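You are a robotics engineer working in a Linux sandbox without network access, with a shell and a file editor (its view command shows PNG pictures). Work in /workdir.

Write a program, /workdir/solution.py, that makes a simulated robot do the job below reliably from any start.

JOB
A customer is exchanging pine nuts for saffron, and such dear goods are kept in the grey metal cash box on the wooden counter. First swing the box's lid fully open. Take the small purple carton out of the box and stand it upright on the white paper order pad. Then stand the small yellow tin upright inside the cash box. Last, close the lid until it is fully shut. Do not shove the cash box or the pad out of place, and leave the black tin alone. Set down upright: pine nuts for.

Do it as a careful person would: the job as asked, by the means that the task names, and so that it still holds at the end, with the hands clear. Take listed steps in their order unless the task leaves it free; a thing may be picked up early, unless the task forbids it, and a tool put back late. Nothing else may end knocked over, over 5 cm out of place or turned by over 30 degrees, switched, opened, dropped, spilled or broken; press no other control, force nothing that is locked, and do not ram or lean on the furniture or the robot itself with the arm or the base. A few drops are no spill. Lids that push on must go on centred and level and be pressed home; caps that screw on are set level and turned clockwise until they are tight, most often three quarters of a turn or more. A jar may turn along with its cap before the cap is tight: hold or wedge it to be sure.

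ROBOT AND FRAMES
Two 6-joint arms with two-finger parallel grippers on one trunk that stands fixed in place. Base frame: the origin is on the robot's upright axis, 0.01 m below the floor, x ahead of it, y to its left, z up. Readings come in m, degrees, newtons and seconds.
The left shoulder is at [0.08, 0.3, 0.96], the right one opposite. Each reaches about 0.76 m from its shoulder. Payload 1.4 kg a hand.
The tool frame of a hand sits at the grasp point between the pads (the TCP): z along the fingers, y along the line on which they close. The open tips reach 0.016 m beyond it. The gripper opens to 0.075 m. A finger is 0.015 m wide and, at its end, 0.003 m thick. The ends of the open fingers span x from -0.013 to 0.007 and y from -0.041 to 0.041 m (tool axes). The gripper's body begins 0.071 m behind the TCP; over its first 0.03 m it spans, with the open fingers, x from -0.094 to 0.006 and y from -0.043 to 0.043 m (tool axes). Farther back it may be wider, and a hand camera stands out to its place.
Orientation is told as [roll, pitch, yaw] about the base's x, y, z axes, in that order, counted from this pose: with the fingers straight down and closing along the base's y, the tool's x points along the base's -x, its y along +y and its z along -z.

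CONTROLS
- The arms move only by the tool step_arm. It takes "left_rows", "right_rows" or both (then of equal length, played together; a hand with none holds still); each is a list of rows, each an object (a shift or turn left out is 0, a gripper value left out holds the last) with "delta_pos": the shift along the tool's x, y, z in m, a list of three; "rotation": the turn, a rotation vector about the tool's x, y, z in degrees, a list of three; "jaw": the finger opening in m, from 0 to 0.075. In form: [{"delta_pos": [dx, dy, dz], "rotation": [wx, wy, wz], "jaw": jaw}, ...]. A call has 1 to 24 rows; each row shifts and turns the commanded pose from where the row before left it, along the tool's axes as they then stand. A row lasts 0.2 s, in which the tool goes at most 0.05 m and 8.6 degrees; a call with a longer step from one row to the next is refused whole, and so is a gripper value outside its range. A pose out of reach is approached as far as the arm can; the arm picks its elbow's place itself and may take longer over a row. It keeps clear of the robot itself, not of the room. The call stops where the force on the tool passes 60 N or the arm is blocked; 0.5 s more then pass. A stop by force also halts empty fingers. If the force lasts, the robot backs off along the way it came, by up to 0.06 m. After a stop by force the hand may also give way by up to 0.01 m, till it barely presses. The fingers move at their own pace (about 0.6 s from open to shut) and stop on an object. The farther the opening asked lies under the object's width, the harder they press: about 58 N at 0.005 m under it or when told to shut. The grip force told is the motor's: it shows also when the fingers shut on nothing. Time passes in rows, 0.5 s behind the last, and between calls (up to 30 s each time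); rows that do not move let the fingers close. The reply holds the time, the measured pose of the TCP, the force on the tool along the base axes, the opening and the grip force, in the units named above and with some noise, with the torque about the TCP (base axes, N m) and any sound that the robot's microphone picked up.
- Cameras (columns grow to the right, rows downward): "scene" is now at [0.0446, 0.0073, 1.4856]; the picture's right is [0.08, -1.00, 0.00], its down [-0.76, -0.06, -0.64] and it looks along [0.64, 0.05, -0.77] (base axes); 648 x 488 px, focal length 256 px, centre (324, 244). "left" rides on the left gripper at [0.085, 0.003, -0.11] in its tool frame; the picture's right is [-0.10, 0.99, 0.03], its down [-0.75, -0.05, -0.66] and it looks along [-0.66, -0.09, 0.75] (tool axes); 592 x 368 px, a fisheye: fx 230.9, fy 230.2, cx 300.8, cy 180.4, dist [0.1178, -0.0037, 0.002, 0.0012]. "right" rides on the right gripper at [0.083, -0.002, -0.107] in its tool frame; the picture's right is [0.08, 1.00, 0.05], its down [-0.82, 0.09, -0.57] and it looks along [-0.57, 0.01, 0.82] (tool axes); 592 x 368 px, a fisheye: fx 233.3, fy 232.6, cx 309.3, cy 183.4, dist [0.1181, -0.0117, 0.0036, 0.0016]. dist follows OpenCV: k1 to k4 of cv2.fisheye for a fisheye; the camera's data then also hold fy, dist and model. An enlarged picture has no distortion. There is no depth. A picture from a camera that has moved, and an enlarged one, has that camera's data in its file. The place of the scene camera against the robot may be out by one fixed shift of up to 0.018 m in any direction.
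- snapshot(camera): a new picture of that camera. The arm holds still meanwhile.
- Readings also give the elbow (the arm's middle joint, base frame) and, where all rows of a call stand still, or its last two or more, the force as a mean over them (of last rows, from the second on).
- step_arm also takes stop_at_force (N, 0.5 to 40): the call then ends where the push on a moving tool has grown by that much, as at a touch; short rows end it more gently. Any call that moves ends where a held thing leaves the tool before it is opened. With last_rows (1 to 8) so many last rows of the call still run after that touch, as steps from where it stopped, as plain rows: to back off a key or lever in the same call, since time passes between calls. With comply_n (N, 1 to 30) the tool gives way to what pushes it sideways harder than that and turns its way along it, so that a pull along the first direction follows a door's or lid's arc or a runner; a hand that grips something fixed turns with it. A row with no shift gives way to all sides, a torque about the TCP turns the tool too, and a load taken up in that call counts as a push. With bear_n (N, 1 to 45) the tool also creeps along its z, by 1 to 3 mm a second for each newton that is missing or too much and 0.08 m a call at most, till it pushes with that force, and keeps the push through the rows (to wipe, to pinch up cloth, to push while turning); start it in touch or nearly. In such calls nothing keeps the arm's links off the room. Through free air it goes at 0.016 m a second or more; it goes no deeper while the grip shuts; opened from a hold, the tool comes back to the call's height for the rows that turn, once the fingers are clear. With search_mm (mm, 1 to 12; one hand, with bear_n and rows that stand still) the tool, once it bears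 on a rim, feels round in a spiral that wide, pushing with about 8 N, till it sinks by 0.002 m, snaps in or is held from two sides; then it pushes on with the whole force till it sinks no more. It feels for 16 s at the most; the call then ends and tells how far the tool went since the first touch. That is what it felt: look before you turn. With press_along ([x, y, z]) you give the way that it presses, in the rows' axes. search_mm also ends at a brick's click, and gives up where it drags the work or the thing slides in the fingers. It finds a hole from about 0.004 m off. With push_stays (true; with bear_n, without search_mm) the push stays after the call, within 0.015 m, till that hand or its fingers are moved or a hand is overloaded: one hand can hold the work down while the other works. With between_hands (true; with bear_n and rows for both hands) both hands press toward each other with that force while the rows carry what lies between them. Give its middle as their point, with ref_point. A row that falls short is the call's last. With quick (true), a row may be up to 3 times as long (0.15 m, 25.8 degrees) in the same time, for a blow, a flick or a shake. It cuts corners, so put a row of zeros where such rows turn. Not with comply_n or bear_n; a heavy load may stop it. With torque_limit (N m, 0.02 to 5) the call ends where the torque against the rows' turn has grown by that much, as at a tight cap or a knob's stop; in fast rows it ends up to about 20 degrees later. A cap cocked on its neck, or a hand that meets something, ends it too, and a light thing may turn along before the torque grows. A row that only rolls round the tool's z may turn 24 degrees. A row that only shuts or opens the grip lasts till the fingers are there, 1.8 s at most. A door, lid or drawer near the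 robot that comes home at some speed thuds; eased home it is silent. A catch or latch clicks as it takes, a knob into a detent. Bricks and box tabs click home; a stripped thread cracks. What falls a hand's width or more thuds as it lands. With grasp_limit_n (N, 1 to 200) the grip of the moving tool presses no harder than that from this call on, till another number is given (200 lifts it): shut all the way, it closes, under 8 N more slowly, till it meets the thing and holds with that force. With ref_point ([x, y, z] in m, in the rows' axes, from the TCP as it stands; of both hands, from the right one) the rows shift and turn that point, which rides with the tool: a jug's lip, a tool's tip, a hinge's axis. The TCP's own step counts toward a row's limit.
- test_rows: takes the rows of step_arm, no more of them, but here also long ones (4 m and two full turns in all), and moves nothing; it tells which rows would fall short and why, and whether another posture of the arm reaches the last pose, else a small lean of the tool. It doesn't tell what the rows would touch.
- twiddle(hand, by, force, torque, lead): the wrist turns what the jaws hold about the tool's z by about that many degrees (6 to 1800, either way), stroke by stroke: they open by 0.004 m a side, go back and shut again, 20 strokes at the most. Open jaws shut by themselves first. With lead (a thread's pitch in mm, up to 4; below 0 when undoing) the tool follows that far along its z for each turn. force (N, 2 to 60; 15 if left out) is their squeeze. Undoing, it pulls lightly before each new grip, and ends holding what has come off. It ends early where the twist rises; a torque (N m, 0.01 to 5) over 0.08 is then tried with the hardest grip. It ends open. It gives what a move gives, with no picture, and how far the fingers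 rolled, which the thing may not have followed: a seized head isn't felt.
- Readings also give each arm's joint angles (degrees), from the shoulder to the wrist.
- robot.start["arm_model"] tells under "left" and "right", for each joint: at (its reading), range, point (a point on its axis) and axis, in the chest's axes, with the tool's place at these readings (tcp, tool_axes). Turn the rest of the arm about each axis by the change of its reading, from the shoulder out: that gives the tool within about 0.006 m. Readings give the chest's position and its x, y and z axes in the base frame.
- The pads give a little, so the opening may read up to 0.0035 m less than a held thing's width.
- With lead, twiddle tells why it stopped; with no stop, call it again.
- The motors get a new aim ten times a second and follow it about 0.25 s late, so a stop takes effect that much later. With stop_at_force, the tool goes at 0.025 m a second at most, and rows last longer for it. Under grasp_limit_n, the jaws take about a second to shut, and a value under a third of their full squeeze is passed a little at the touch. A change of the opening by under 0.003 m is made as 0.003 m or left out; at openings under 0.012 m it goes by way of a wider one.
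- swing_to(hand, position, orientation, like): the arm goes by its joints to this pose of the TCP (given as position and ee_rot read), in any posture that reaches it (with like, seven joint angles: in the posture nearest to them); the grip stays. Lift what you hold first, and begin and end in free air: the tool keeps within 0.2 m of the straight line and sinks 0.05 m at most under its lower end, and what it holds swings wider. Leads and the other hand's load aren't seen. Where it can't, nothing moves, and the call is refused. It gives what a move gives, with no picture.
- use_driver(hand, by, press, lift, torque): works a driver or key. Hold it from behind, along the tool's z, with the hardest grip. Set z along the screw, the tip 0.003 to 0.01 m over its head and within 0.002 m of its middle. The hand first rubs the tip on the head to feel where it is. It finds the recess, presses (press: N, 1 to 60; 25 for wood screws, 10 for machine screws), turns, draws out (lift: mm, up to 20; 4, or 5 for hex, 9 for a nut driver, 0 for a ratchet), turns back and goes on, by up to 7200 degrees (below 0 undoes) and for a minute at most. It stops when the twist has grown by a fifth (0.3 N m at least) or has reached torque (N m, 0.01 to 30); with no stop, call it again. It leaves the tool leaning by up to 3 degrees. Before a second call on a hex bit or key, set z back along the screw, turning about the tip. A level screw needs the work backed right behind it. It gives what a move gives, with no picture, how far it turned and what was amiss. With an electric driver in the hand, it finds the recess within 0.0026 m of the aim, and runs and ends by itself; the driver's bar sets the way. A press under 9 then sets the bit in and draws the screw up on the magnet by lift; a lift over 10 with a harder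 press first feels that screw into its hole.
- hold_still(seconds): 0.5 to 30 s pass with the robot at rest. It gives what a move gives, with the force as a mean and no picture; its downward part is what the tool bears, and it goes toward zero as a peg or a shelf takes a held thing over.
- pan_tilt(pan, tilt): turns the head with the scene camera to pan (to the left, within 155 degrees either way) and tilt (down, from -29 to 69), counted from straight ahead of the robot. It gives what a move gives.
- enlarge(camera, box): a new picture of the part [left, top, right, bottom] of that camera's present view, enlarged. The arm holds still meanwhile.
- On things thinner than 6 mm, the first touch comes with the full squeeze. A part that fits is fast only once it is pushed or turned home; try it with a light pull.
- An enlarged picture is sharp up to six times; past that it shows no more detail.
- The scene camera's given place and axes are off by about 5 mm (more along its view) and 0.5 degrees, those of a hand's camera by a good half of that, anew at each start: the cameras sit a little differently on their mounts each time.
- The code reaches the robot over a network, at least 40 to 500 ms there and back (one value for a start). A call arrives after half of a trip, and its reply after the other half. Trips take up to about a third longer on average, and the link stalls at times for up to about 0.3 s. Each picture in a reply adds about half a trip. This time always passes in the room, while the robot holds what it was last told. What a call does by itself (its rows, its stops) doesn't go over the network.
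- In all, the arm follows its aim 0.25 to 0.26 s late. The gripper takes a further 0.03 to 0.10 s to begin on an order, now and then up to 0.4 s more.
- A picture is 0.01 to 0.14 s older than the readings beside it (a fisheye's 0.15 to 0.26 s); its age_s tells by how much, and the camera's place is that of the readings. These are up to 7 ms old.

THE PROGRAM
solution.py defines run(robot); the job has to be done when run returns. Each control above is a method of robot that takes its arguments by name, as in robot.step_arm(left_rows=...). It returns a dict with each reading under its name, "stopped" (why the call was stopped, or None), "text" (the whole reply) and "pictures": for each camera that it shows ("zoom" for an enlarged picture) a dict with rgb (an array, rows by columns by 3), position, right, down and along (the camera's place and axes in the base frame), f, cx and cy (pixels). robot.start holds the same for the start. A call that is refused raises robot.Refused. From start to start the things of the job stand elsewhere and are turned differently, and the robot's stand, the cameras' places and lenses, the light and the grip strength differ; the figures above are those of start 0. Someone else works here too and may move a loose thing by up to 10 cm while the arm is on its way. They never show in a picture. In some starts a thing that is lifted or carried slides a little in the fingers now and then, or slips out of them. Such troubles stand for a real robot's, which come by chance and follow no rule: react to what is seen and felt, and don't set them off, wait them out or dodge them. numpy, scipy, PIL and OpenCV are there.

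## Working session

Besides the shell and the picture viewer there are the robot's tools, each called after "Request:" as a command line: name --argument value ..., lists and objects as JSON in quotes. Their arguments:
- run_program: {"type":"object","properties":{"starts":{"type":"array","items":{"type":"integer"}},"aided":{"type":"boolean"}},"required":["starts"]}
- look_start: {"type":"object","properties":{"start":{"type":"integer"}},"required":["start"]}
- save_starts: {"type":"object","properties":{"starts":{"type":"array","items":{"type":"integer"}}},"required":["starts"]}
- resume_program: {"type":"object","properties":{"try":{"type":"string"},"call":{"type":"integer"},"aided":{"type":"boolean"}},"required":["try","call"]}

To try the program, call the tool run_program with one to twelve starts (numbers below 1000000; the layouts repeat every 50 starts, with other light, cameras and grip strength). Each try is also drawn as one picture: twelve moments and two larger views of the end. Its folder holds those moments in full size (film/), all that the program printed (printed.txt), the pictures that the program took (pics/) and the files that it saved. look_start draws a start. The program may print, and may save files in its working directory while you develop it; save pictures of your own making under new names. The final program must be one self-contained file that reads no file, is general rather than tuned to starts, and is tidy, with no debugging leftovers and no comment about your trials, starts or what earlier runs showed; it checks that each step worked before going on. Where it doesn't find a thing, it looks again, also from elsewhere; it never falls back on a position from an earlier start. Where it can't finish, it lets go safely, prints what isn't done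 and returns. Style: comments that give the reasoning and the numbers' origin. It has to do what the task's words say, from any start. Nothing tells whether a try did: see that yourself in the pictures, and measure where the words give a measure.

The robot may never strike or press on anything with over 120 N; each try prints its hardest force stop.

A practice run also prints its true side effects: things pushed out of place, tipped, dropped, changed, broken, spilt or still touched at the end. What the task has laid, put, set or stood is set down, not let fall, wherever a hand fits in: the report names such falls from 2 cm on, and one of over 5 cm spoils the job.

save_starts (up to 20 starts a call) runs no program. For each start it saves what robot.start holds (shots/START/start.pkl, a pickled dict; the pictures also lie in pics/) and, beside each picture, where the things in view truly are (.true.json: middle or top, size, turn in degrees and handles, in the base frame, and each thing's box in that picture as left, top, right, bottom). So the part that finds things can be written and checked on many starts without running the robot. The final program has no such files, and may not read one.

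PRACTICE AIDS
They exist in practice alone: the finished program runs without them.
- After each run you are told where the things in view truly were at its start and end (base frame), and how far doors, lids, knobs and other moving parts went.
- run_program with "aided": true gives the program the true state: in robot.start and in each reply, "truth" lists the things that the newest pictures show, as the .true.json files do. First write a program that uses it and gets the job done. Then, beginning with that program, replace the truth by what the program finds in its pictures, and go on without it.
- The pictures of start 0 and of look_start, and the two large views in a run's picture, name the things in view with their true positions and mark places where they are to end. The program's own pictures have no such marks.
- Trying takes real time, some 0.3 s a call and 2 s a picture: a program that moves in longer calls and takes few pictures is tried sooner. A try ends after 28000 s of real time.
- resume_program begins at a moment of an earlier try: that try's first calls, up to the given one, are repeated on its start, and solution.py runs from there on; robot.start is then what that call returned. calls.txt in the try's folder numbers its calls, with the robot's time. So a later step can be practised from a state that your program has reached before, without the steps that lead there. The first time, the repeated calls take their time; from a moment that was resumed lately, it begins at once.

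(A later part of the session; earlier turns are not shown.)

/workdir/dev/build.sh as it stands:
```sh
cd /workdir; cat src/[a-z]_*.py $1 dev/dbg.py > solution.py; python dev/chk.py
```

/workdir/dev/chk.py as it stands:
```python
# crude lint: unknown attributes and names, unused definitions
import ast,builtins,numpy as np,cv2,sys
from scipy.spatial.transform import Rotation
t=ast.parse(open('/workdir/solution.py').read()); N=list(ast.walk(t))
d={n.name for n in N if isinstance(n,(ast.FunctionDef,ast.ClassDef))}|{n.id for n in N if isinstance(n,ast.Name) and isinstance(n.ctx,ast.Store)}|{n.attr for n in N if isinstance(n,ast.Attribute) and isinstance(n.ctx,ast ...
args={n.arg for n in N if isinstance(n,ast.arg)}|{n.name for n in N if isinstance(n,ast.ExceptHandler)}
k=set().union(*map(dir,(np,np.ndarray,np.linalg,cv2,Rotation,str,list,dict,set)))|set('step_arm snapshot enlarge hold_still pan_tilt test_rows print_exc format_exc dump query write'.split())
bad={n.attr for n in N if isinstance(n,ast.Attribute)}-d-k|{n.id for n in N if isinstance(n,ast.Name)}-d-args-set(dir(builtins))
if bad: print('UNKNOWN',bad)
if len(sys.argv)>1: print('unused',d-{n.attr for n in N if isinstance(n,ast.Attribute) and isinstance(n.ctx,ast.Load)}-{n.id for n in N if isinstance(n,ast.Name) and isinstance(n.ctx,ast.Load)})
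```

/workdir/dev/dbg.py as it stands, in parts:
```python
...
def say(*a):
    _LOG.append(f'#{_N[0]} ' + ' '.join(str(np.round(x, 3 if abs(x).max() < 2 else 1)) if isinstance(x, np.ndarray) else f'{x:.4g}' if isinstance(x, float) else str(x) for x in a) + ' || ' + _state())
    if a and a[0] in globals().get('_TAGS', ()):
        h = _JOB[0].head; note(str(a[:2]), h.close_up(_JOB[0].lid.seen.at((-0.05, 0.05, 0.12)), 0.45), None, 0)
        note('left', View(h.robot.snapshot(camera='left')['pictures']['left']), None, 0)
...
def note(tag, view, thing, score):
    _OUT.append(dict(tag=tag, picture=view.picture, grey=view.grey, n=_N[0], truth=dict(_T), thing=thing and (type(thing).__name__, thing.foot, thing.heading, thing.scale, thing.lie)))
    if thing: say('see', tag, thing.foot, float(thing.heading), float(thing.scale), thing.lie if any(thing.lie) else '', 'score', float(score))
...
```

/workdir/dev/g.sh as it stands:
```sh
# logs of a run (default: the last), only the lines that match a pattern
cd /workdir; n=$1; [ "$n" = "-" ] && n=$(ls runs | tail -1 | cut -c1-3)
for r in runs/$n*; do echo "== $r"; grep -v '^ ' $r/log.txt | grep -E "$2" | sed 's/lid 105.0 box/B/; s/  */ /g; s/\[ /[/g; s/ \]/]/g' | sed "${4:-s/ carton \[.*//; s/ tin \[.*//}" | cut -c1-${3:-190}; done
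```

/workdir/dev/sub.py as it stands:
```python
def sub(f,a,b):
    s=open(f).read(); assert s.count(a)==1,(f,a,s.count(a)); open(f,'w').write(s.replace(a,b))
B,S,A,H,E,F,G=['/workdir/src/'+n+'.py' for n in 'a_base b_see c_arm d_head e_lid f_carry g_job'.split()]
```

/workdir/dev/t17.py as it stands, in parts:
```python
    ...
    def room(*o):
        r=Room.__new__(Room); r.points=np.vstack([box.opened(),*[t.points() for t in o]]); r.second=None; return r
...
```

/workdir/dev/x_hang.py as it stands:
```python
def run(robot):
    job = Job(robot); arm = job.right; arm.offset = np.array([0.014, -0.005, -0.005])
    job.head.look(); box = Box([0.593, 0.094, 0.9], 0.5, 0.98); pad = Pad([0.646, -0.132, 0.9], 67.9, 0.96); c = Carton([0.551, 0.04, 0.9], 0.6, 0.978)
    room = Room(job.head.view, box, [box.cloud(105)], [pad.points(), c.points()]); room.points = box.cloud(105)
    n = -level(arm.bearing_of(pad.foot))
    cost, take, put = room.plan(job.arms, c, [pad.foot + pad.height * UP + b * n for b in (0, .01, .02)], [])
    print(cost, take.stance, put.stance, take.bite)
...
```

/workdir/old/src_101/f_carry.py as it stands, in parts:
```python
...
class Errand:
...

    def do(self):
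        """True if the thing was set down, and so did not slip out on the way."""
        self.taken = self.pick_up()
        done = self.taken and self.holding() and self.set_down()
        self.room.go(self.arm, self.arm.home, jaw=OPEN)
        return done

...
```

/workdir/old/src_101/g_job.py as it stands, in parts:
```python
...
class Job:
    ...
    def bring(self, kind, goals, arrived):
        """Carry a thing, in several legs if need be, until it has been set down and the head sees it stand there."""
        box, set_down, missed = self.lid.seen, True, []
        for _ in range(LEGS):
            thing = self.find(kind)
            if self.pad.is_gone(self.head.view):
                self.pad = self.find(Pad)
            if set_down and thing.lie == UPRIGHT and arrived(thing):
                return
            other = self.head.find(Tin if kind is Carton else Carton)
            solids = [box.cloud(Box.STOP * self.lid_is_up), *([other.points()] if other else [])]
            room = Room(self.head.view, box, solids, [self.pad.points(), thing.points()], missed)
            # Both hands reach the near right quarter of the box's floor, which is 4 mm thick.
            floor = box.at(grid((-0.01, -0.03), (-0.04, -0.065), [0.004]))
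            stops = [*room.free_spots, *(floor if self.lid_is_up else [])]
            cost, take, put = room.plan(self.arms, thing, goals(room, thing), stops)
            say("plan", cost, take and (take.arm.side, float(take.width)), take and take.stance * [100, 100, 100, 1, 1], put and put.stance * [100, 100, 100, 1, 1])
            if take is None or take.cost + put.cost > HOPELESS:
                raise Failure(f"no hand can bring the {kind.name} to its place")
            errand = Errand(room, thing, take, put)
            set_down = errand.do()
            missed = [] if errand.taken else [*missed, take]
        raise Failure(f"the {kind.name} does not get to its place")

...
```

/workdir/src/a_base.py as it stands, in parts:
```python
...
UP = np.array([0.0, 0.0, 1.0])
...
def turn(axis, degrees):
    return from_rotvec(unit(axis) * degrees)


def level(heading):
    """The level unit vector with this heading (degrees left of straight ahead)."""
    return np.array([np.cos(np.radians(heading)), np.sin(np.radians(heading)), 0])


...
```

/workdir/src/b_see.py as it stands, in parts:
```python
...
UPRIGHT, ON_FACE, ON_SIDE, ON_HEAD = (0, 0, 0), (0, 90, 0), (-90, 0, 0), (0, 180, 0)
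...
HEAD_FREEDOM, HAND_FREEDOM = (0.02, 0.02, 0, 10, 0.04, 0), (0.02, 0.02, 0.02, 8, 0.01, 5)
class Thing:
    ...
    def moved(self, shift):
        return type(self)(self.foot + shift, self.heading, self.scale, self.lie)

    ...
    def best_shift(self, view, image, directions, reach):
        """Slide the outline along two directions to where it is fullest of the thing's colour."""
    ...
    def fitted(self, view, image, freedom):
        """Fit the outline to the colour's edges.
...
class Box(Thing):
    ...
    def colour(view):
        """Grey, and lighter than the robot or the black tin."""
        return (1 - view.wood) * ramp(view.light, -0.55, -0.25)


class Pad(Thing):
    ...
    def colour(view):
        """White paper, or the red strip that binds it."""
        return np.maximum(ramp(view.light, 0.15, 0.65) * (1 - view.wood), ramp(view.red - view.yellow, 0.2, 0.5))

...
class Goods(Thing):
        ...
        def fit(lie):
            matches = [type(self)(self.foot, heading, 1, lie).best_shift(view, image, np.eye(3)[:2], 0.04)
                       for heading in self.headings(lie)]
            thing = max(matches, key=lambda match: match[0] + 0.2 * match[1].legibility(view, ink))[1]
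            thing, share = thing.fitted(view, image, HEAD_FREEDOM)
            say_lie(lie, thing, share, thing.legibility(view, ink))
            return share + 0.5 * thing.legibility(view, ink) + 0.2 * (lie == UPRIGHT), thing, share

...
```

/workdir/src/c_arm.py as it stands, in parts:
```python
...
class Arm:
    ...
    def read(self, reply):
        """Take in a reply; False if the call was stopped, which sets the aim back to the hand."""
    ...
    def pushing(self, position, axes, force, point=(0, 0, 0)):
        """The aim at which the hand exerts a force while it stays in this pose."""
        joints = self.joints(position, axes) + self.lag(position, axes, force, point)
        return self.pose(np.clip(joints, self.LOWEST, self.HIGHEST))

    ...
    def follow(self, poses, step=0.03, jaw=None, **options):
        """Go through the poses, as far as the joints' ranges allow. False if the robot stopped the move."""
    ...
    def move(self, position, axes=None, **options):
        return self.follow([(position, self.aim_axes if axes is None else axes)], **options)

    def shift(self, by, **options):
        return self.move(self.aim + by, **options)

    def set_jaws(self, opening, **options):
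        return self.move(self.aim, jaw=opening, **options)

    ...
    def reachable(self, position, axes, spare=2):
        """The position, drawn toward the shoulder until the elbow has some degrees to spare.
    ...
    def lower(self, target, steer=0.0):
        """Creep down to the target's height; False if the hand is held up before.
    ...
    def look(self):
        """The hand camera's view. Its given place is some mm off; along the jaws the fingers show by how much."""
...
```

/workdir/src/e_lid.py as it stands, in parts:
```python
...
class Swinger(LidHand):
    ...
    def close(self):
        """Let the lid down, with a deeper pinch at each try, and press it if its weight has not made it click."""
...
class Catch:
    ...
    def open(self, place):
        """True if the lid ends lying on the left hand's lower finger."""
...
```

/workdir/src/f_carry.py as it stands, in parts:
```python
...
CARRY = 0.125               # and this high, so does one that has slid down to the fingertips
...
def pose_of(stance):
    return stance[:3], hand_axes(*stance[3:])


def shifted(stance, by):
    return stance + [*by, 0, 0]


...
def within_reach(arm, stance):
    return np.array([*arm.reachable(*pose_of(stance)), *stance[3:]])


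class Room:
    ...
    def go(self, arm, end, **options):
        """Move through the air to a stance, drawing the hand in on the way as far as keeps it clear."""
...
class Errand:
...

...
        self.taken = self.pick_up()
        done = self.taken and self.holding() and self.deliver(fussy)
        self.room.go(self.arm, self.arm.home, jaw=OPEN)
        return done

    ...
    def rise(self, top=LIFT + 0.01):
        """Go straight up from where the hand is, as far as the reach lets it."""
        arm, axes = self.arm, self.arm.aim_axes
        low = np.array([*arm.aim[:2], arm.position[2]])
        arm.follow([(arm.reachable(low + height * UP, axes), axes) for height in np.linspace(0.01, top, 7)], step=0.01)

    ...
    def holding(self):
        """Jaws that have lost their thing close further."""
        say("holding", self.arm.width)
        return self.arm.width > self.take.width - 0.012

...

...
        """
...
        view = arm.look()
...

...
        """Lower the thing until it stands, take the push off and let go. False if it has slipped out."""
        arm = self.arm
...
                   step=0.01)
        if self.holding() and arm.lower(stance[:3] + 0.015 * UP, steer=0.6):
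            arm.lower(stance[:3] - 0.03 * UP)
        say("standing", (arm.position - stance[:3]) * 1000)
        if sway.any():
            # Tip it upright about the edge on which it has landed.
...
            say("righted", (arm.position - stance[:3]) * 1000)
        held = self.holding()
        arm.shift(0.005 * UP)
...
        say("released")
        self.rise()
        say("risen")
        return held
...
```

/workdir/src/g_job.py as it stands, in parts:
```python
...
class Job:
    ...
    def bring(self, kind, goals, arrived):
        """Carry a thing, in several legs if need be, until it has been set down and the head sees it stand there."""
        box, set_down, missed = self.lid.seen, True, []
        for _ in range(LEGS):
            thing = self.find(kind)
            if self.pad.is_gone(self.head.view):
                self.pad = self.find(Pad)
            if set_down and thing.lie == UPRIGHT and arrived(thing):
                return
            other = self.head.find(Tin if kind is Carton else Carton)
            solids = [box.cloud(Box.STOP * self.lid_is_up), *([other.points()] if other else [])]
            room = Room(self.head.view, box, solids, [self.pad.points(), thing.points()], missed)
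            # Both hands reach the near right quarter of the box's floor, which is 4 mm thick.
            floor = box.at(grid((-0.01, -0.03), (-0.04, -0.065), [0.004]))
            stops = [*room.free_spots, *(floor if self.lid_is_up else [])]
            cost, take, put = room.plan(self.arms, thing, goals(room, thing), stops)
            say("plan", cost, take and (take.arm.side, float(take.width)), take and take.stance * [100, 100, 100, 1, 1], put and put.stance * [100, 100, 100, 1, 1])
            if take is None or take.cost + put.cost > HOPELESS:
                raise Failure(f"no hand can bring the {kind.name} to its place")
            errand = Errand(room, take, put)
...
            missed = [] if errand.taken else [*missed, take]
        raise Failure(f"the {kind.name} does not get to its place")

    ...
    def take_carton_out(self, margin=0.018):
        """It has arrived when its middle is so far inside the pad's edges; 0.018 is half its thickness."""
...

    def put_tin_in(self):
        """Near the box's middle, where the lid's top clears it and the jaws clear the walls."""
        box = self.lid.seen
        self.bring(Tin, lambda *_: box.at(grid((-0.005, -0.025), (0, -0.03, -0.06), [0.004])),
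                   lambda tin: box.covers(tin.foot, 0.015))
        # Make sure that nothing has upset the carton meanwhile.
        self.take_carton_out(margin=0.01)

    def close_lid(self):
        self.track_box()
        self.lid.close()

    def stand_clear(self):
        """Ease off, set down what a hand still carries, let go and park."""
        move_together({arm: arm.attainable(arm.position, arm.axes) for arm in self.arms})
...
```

Request:
resume_program --try "101_start1021" --call 234 --aided true

```text
start 1021: the program ran to its end; ended at 282 s after 7 calls; force stops 0; side effects: zafferano tipped; zafferano was dropped, not set down; picture: runs/106_start1021/film.png
truly, at the start (base frame, m): cash box lid middle [0.597, 0.096, 0.967], turned to -0.0 degrees (shut 0.0, open 105.0); saffron carton middle [0.579, 0.096, 0.926], turned 91.0 degrees; order pad middle [0.656, -0.136, 0.896], turned -22.0 degrees; pine nut tin middle [0.464, 0.016, 0.921], turned 107.0 degrees; pepper tin middle [0.467, -0.293, 0.921], turned 41.0 degrees; cash box middle [0.599, 0.096, 0.918], turned -89.0 degrees; cash register void key middle [0.697, -0.336, 1.06], slid to -0.0 (shut 0.0, open 0.004); cash register drawer release key middle [0.698, -0.388, 1.06], slid to -0.0 (shut 0.0, open 0.004); cash register drawer middle [0.709, -0.486, 0.926], slid to 0.0 (shut 0.0, open 0.24)
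truly, at the end (base frame, m): cash box lid middle [0.73, 0.093, 1.023], turned to 105.0 degrees (shut 0.0, open 105.0); saffron carton middle [0.569, 0.061, 0.929], turned 178.0 degrees; order pad middle [0.656, -0.136, 0.896], turned -22.0 degrees; pine nut tin middle [0.523, -0.075, 0.921], turned 167.0 degrees; cash box top [0.602, 0.094, 0.896], turned -90.0 degrees; pepper tin middle [0.467, -0.293, 0.921], turned 41.0 degrees; cash register drawer release key middle [0.698, -0.388, 1.06], slid to -0.0 (shut 0.0, open 0.004); cash register total key middle [0.7, -0.492, 1.06], slid to -0.0 (shut 0.0, open 0.004); cash register void key middle [0.697, -0.336, 1.06], slid to -0.0 (shut 0.0, open 0.004)
truly, parts that move: cash box lid turns from 0 (shut) to 105 (open) degrees: -0 at the start, -0 to 105 on the way, 105 at the end; cash register void key slides from 0 (shut) to 4 (open) mm: -0 at the start, -0 to -0 on the way, -0 at the end; cash register drawer release key slides from 0 (shut) to 4 (open) mm: -0 at the start, -0 to -0 on the way, -0 at the end; cash register drawer slides from 0 (shut) to 240 (open) mm: 0 at the start, 0 to 0 on the way, 0 at the end; cash register bag key slides from 0 (shut) to 4 (open) mm: -0 at the start, -0 to -0 on the way, -0 at the end; cash register granita key slides from 0 (shut) to 4 (open) mm: -0 at the start, -0 to -0 on the way, -0 at the end; cash register juice key slides from 0 (shut) to 4 (open) mm: -0 at the start, -0 to -0 on the way, -0 at the end; cash register wine key slides from 0 (shut) to 4 (open) mm: -0 at the start, -0 to -0 on the way, -0 at the end
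78.06353848919483 [ 0.555  0.04   0.937  0.6   55.   ] [ 0.65  -0.131  0.944 15.    55.   ] (0.004, 0.022)
False
```

```bash
cd /workdir; sh dev/g.sh - '.' 230 's/xxx//'
```

```text
== runs/106_start1021
#3 go 9 0.09 || B 0,0 y0 t0 carton [0.551, 0.04, 1.004] t34 y89 tin [0.523, -0.075, 0.921] t0 y167
#4 !! stopped in row 5 (right hand): the held thing left the tool; the commanded pose is now the measured one [] || B 0,0 y0 t0 carton [0.569, 0.061, 0.929] t90 y178
#4 holding 0.0403 || B 0,0 y0 t0
#4 go 20 0.2 || B 0,0 y0 t0
#7 end || B 0,0 y0 t0
```

```bash
cd /workdir; python - <<'E'
exec(open('dev/sub.py').read())
s=open(F).read(); i=s.index('    def sway(self):')
s=s[:i]+'''    def hang(self, grip):
        """How far the carried thing has slid down in the jaws, and how far its top overhangs its foot.

        A lean matters only toward a carton's broad face, onto which it falls from 30 degrees on.
        """
        arm, heading = self.arm, grip.stance[3]
        view = arm.look()
        due = grip.thing.moved(arm.position - grip.stance[:3])
        image, guesses = due.colour(view), {0: due}
        if due.lie == UPRIGHT and grip.width > 1.5 * min(due.extent):
            guesses = {lean: type(due)(due.foot, heading, due.scale, (0, lean, 0)) for lean in range(-40, 41, 10)}
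        fits = {lean: guess.best_shift(view, image, np.array([level(heading), UP]), 0.045)[1]
                .fitted(view, image, HAND_FREEDOM) for lean, guess in guesses.items()}
        lean = max(fits, key=lambda lean: fits[lean][1] - 0.002 * abs(lean))
        seen, share = fits[lean]
        note("hang", view, seen, share)
        say("hang", lean, (seen.foot - due.foot) @ turn(UP, heading) * 1000, np.array([fit[1] for fit in fits.values()]) * 100)
        if share < 0.4:
            return 0.0, np.zeros(3)
        return (due.foot - seen.foot)[2], due.height * np.sin(np.radians(lean)) * (abs(lean) > 10) * level(heading)

    def set_down(self, grip, sway):
        """Lower the thing until it stands, take the push off and let go. False if it has slipped out."""
        arm = self.arm
        stance = shifted(grip.stance, arm.offset + sway / 2)
        arm.follow([pose_of(within_reach(arm, shifted(stance, height * UP))) for height in (0.1, 0.08, 0.065)],
                   step=0.01)
        if self.holding() and arm.lower(stance[:3] + 0.015 * UP, steer=0.6):
            arm.lower(stance[:3] - 0.03 * UP)
        say("standing", (arm.position - stance[:3]) * 1000)
        if sway.any():
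            # Tip it upright about the edge on which it has landed.
            arm.shift(-sway - sway @ sway / (2 * grip.thing.height) * UP, step=0.003)
            say("righted", (arm.position - stance[:3]) * 1000)
        held = self.holding()
        arm.shift(0.005 * UP)
        arm.set_jaws(grip.opening)
        say("released")
        self.rise()
        say("risen")
        return held

    def deliver(self, fussy):
        """True if the thing was set down at its new place."""
        if fussy:
            # After a slide of 2 cm only the fingertips hold it: put it back, to take it anew.
            slid, sway = self.hang(self.take)
            if slid > 0.02:
                self.set_down(self.take, sway)
                return False
        self.room.go(self.arm, shifted(self.put.stance, self.arm.offset + CARRY * UP))
        return self.holding() and self.set_down(self.put, self.hang(self.put)[1])
'''
open(F,'w').write(s)
sub(F,'''    def do(self):
        """True if the thing was set down, and so did not slip out on the way."""
''','''    def do(self, fussy):
        """True if the thing was set down as planned, and so did not slip out on the way."""
''')
sub(F,'self.holding() and self.set_down()','self.holding() and self.deliver(fussy)')
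sub(G,'''            set_down = errand.do()
''','''            # A thing is not put back twice in a row for a poor hold.
            set_down = errand.do(fussy=set_down)
''')
E
sed -i 's/e.rise(0.03); print(e.set_down())/e.rise(0.03); print(e.deliver(True))/' dev/x_hang.py; sh dev/build.sh dev/x_hang.py; tail -3 dev/x_hang.py
```

```text
UNKNOWN {'_JOB'}
    cost, take, put = room.plan(job.arms, c, [pad.foot + pad.height * UP + b * n for b in (0, .01, .02)], [])
    print(cost, take.stance, put.stance, take.bite)
    e = Errand(room, take, put); e.rise(0.03); print(e.deliver(True)); room.go(arm, arm.home, jaw=OPEN); job.head.look()
```

Request:
resume_program --try "101_start1021" --call 234 --aided true

```text
start 1021: the program ran to its end; ended at 297 s after 20 calls; force stops 0; side effects: zafferano tipped; picture: runs/107_start1021/film.png
truly, at the start (base frame, m): cash box lid middle [0.597, 0.096, 0.967], turned to -0.0 degrees (shut 0.0, open 105.0); saffron carton middle [0.579, 0.096, 0.926], turned 91.0 degrees; order pad middle [0.656, -0.136, 0.896], turned -22.0 degrees; pine nut tin middle [0.464, 0.016, 0.921], turned 107.0 degrees; pepper tin middle [0.467, -0.293, 0.921], turned 41.0 degrees; cash box middle [0.599, 0.096, 0.918], turned -89.0 degrees; cash register void key middle [0.697, -0.336, 1.06], slid to -0.0 (shut 0.0, open 0.004); cash register drawer release key middle [0.698, -0.388, 1.06], slid to -0.0 (shut 0.0, open 0.004); cash register drawer middle [0.709, -0.486, 0.926], slid to 0.0 (shut 0.0, open 0.24)
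truly, at the end (base frame, m): cash box lid middle [0.73, 0.093, 1.023], turned to 105.0 degrees (shut 0.0, open 105.0); saffron carton middle [0.56, 0.041, 0.913], turned 91.0 degrees; order pad middle [0.656, -0.136, 0.896], turned -22.0 degrees; pine nut tin middle [0.523, -0.075, 0.921], turned 167.0 degrees; cash box top [0.602, 0.094, 0.896], turned -90.0 degrees; pepper tin middle [0.467, -0.293, 0.921], turned 41.0 degrees; cash register drawer release key middle [0.698, -0.388, 1.06], slid to -0.0 (shut 0.0, open 0.004); cash register total key middle [0.7, -0.492, 1.06], slid to -0.0 (shut 0.0, open 0.004); cash register void key middle [0.697, -0.336, 1.06], slid to -0.0 (shut 0.0, open 0.004)
truly, parts that move: cash box lid turns from 0 (shut) to 105 (open) degrees: -0 at the start, -0 to 105 on the way, 105 at the end; cash register void key slides from 0 (shut) to 4 (open) mm: -0 at the start, -0 to -0 on the way, -0 at the end; cash register drawer release key slides from 0 (shut) to 4 (open) mm: -0 at the start, -0 to -0 on the way, -0 at the end; cash register drawer slides from 0 (shut) to 240 (open) mm: 0 at the start, 0 to 0 on the way, 0 at the end; cash register bag key slides from 0 (shut) to 4 (open) mm: -0 at the start, -0 to -0 on the way, -0 at the end; cash register granita key slides from 0 (shut) to 4 (open) mm: -0 at the start, -0 to -0 on the way, -0 at the end; cash register total key slides from 0 (shut) to 4 (open) mm: -0 at the start, -0 to -0 on the way, -0 at the end
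78.06353848919483 [ 0.555  0.04   0.937  0.6   55.   ] [ 0.65  -0.131  0.944 15.    55.   ] (0.004, 0.022)
False
```

```bash
cd /workdir; sh dev/g.sh - '.' 230 's/xxx//'
```

```text
== runs/107_start1021
#5 see hang [0.555 0.036 0.968] -1.761 0.9781 (np.float64(1.2118570823637747), -30, 0) score 0.9583 || B 0,0 y0 t0 carton [0.551, 0.038, 1.004] t34 y89 tin [0.523, -0.075, 0.921] t0 y167
#5 hang -30 [8.3 0.8 -36.9] [77.5 95.8 73.3 70. 70. 65.8 61.7 59.2 63.3] || B 0,0 y0 t0
#6 holding 0.066 || B 0,0 y0 t0 carton [0.553, 0.041, 0.945] t35 y91
#13 held up [-13.6 -13.2 -9.9 -11.6 -7.5 -3.7 -0.2] || B 0,0 y0 t0 carton [0.556, 0.04, 0.931] t36 y91
#13 standing [1.1 0.2 36.8] || B 0,0 y0 t0
#14 righted [27.9 1.6 36.8] || B 0,0 y0 t0 carton [0.582, 0.043, 0.932] t36 y90
#14 holding 0.066 || B 0,0 y0 t0
#16 released || B 0,0 y0 t0 carton [0.56, 0.041, 0.913] t90 y91
#17 risen || B 0,0 y0 t0
#17 go 24 0.24 || B 0,0 y0 t0
#20 end || B 0,0 y0 t0
```

```bash
cd /workdir; python - <<'E'
exec(open('dev/sub.py').read())
sub(F,'''            # Tip it upright about the edge on which it has landed.
''','''            # Tip it upright about the edge on which it has landed; in a firm pinch it would skid instead.
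            arm.set_jaws(0, grasp_limit_n=1.5)
            say("eased", arm.width, arm.squeeze, (arm.position - stance[:3]) * 1000)
''')
E
sh dev/build.sh dev/x_hang.py
```

```text
UNKNOWN {'_JOB'}
```

Request:
resume_program --try "101_start1021" --call 234 --aided true

```text
start 1021: the program ran to its end; ended at 299 s after 21 calls; force stops 0; side effects: zafferano tipped; picture: runs/108_start1021/film.png
truly, at the start (base frame, m): cash box lid middle [0.597, 0.096, 0.967], turned to -0.0 degrees (shut 0.0, open 105.0); saffron carton middle [0.579, 0.096, 0.926], turned 91.0 degrees; order pad middle [0.656, -0.136, 0.896], turned -22.0 degrees; pine nut tin middle [0.464, 0.016, 0.921], turned 107.0 degrees; pepper tin middle [0.467, -0.293, 0.921], turned 41.0 degrees; cash box middle [0.599, 0.096, 0.918], turned -89.0 degrees; cash register void key middle [0.697, -0.336, 1.06], slid to -0.0 (shut 0.0, open 0.004); cash register drawer release key middle [0.698, -0.388, 1.06], slid to -0.0 (shut 0.0, open 0.004); cash register drawer middle [0.709, -0.486, 0.926], slid to 0.0 (shut 0.0, open 0.24)
truly, at the end (base frame, m): cash box lid middle [0.73, 0.093, 1.023], turned to 105.0 degrees (shut 0.0, open 105.0); saffron carton middle [0.556, 0.029, 0.931], turned 90.0 degrees; order pad middle [0.656, -0.136, 0.896], turned -22.0 degrees; pine nut tin middle [0.523, -0.075, 0.921], turned 167.0 degrees; cash box top [0.602, 0.094, 0.896], turned -90.0 degrees; pepper tin middle [0.467, -0.293, 0.921], turned 41.0 degrees; cash register drawer release key middle [0.698, -0.388, 1.06], slid to -0.0 (shut 0.0, open 0.004); cash register total key middle [0.7, -0.492, 1.06], slid to -0.0 (shut 0.0, open 0.004); cash register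 void key middle [0.697, -0.336, 1.06], slid to -0.0 (shut 0.0, open 0.004)
truly, parts that move: cash box lid turns from 0 (shut) to 105 (open) degrees: -0 at the start, -0 to 105 on the way, 105 at the end; cash register void key slides from 0 (shut) to 4 (open) mm: -0 at the start, -0 to -0 on the way, -0 at the end; cash register drawer release key slides from 0 (shut) to 4 (open) mm: -0 at the start, -0 to -0 on the way, -0 at the end; cash register drawer slides from 0 (shut) to 240 (open) mm: 0 at the start, 0 to 0 on the way, 0 at the end; cash register bag key slides from 0 (shut) to 4 (open) mm: -0 at the start, -0 to -0 on the way, -0 at the end; cash register granita key slides from 0 (shut) to 4 (open) mm: -0 at the start, -0 to -0 on the way, -0 at the end; cash register total key slides from 0 (shut) to 4 (open) mm: -0 at the start, -0 to -0 on the way, -0 at the end
78.06353848919483 [ 0.555  0.04   0.937  0.6   55.   ] [ 0.65  -0.131  0.944 15.    55.   ] (0.004, 0.022)
False
```

```bash
cd /workdir; sh dev/g.sh - '.' 230 's/xxx//'
```

```text
== runs/108_start1021
#5 see hang [0.555 0.037 0.97] -1.815 0.9781 (np.float64(1.6430275276521158), -30, 0) score 0.9583 || B 0,0 y0 t0 carton [0.551, 0.04, 1.006] t34 y89 tin [0.523, -0.075, 0.921] t0 y167
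#5 hang -30 [8.6 0.9 -37.1] [77.5 95.8 71.7 70.8 70.8 67.5 61.7 59.2 62.5] || B 0,0 y0 t0
#6 holding 0.066 || B 0,0 y0 t0 carton [0.553, 0.041, 0.944] t34 y91
#13 held up [-14.2 -10.9 -11.6 -7.6 -3.5 0.2] || B 0,0 y0 t0 carton [0.555, 0.041, 0.931] t36 y91
#13 standing [1.2 0.4 37.2] || B 0,0 y0 t0
#14 !! stopped in row 1 (right hand): the held thing left the tool; the commanded pose is now the measured one [] || B 0,0 y0 t0 carton [0.556, 0.033, 0.931] t38 y90
#14 eased 0.0521 0 [0.9 2.4 36.4] || B 0,0 y0 t0
#15 righted [30.7 2.1 35.] || B 0,0 y0 t0 carton [0.556, 0.029, 0.931] t39 y90
#15 holding 0.0102 || B 0,0 y0 t0
#17 released || B 0,0 y0 t0
#18 risen || B 0,0 y0 t0
#18 go 24 0.24 || B 0,0 y0 t0
#21 end || B 0,0 y0 t0
```

```bash
cd /workdir; python - <<'E'
exec(open('dev/sub.py').read())
s=open(F).read(); i=s.index('            # Tip it upright about'); j=s.index('            say("righted"')
open(F,'w').write(s[:i]+'''            # Tip it upright about the edge on which it has landed. Under less than some N that would skid.
            upright = arm.position - sway - sway @ sway / (2 * grip.thing.height) * UP
            arm.follow([arm.pushing(arm.reachable(point, arm.axes), arm.axes, -6 * UP)
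                        for point in (arm.position, upright)], step=0.004)
            say("pressed", (arm.position - stance[:3]) * 1000)
            arm.move(arm.position - 0.01 * UP, arm.axes, step=0.006)
'''+s[j:])
E
sh dev/build.sh dev/x_hang.py
```

```text
UNKNOWN {'_JOB'}
```

Request:
resume_program --try "101_start1021" --call 234 --aided true

```text
start 1021: the program ran to its end; ended at 302 s after 21 calls; force stops 0; side effects: none; picture: runs/109_start1021/film.png
truly, at the start (base frame, m): cash box lid middle [0.597, 0.096, 0.967], turned to -0.0 degrees (shut 0.0, open 105.0); saffron carton middle [0.579, 0.096, 0.926], turned 91.0 degrees; order pad middle [0.656, -0.136, 0.896], turned -22.0 degrees; pine nut tin middle [0.464, 0.016, 0.921], turned 107.0 degrees; pepper tin middle [0.467, -0.293, 0.921], turned 41.0 degrees; cash box middle [0.599, 0.096, 0.918], turned -89.0 degrees; cash register void key middle [0.697, -0.336, 1.06], slid to -0.0 (shut 0.0, open 0.004); cash register drawer release key middle [0.698, -0.388, 1.06], slid to -0.0 (shut 0.0, open 0.004); cash register drawer middle [0.709, -0.486, 0.926], slid to 0.0 (shut 0.0, open 0.24)
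truly, at the end (base frame, m): cash box lid middle [0.73, 0.093, 1.023], turned to 105.0 degrees (shut 0.0, open 105.0); saffron carton middle [0.573, 0.038, 0.926], turned 88.0 degrees; order pad middle [0.656, -0.136, 0.896], turned -22.0 degrees; pine nut tin middle [0.523, -0.075, 0.921], turned 167.0 degrees; cash box top [0.602, 0.094, 0.896], turned -90.0 degrees; pepper tin middle [0.467, -0.293, 0.921], turned 41.0 degrees; cash register drawer release key middle [0.698, -0.388, 1.06], slid to -0.0 (shut 0.0, open 0.004); cash register total key middle [0.7, -0.492, 1.06], slid to -0.0 (shut 0.0, open 0.004); cash register void key middle [0.697, -0.336, 1.06], slid to -0.0 (shut 0.0, open 0.004)
truly, parts that move: cash box lid turns from 0 (shut) to 105 (open) degrees: -0 at the start, -0 to 105 on the way, 105 at the end; cash register void key slides from 0 (shut) to 4 (open) mm: -0 at the start, -0 to -0 on the way, -0 at the end; cash register drawer release key slides from 0 (shut) to 4 (open) mm: -0 at the start, -0 to -0 on the way, -0 at the end; cash register drawer slides from 0 (shut) to 240 (open) mm: 0 at the start, 0 to 0 on the way, 0 at the end; cash register bag key slides from 0 (shut) to 4 (open) mm: -0 at the start, -0 to -0 on the way, -0 at the end; cash register granita key slides from 0 (shut) to 4 (open) mm: -0 at the start, -0 to -0 on the way, -0 at the end; cash register total key slides from 0 (shut) to 4 (open) mm: -0 at the start, -0 to -0 on the way, -0 at the end
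78.06353848919483 [ 0.555  0.04   0.937  0.6   55.   ] [ 0.65  -0.131  0.944 15.    55.   ] (0.004, 0.022)
False
```

```bash
cd /workdir; sh dev/g.sh - '.' 230 's/xxx//'
```

```text
== runs/109_start1021
#5 see hang [0.554 0.036 0.971] -1.705 0.9782 (np.float64(1.5219564617863166), -30, 0) score 0.9583 || B 0,0 y0 t0 carton [0.551, 0.039, 1.007] t34 y89 tin [0.523, -0.075, 0.921] t0 y167
#5 hang -30 [8.6 0.6 -36.5] [77.5 95.8 70.8 70.8 72.5 69.2 61.7 60. 62.5] || B 0,0 y0 t0
#6 holding 0.066 || B 0,0 y0 t0 carton [0.553, 0.041, 0.944] t35 y91
#13 held up [-13.2 -12.8 -11.2 -11.7 -8. -4.2 0.] || B 0,0 y0 t0 carton [0.555, 0.041, 0.931] t36 y91
#13 standing [1.3 0. 37.] || B 0,0 y0 t0
#14 pressed [32.3 1.5 29.2] || B 0,0 y0 t0 carton [0.572, 0.041, 0.929] t8 y89
#15 righted [37.3 2.5 28.5] || B 0,0 y0 t0 carton [0.575, 0.04, 0.927] t3 y88
#15 holding 0.066 || B 0,0 y0 t0
#17 released || B 0,0 y0 t0 carton [0.573, 0.038, 0.926] t0 y88
#18 risen || B 0,0 y0 t0
#18 go 24 0.24 || B 0,0 y0 t0
#21 end || B 0,0 y0 t0
```

```bash
cd /workdir; python - <<'E'
exec(open('dev/sub.py').read())
sub(G,'''        # Make sure that nothing has upset the carton meanwhile.
        self.take_carton_out(margin=0.01)
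''','''        self.check_carton()
''')
sub(G,'''        self.lid.close()
''','''        self.lid.close()
        self.lid_is_up = False
        self.check_carton()
''')
sub(G,'''    def put_tin_in(self):
''','''    def check_carton(self):
        """Put the carton right again if anything has upset it meanwhile."""
        self.take_carton_out(margin=0.01)

    def put_tin_in(self):
''')
E
sh dev/build.sh
```

```text
UNKNOWN {'_JOB'}
```

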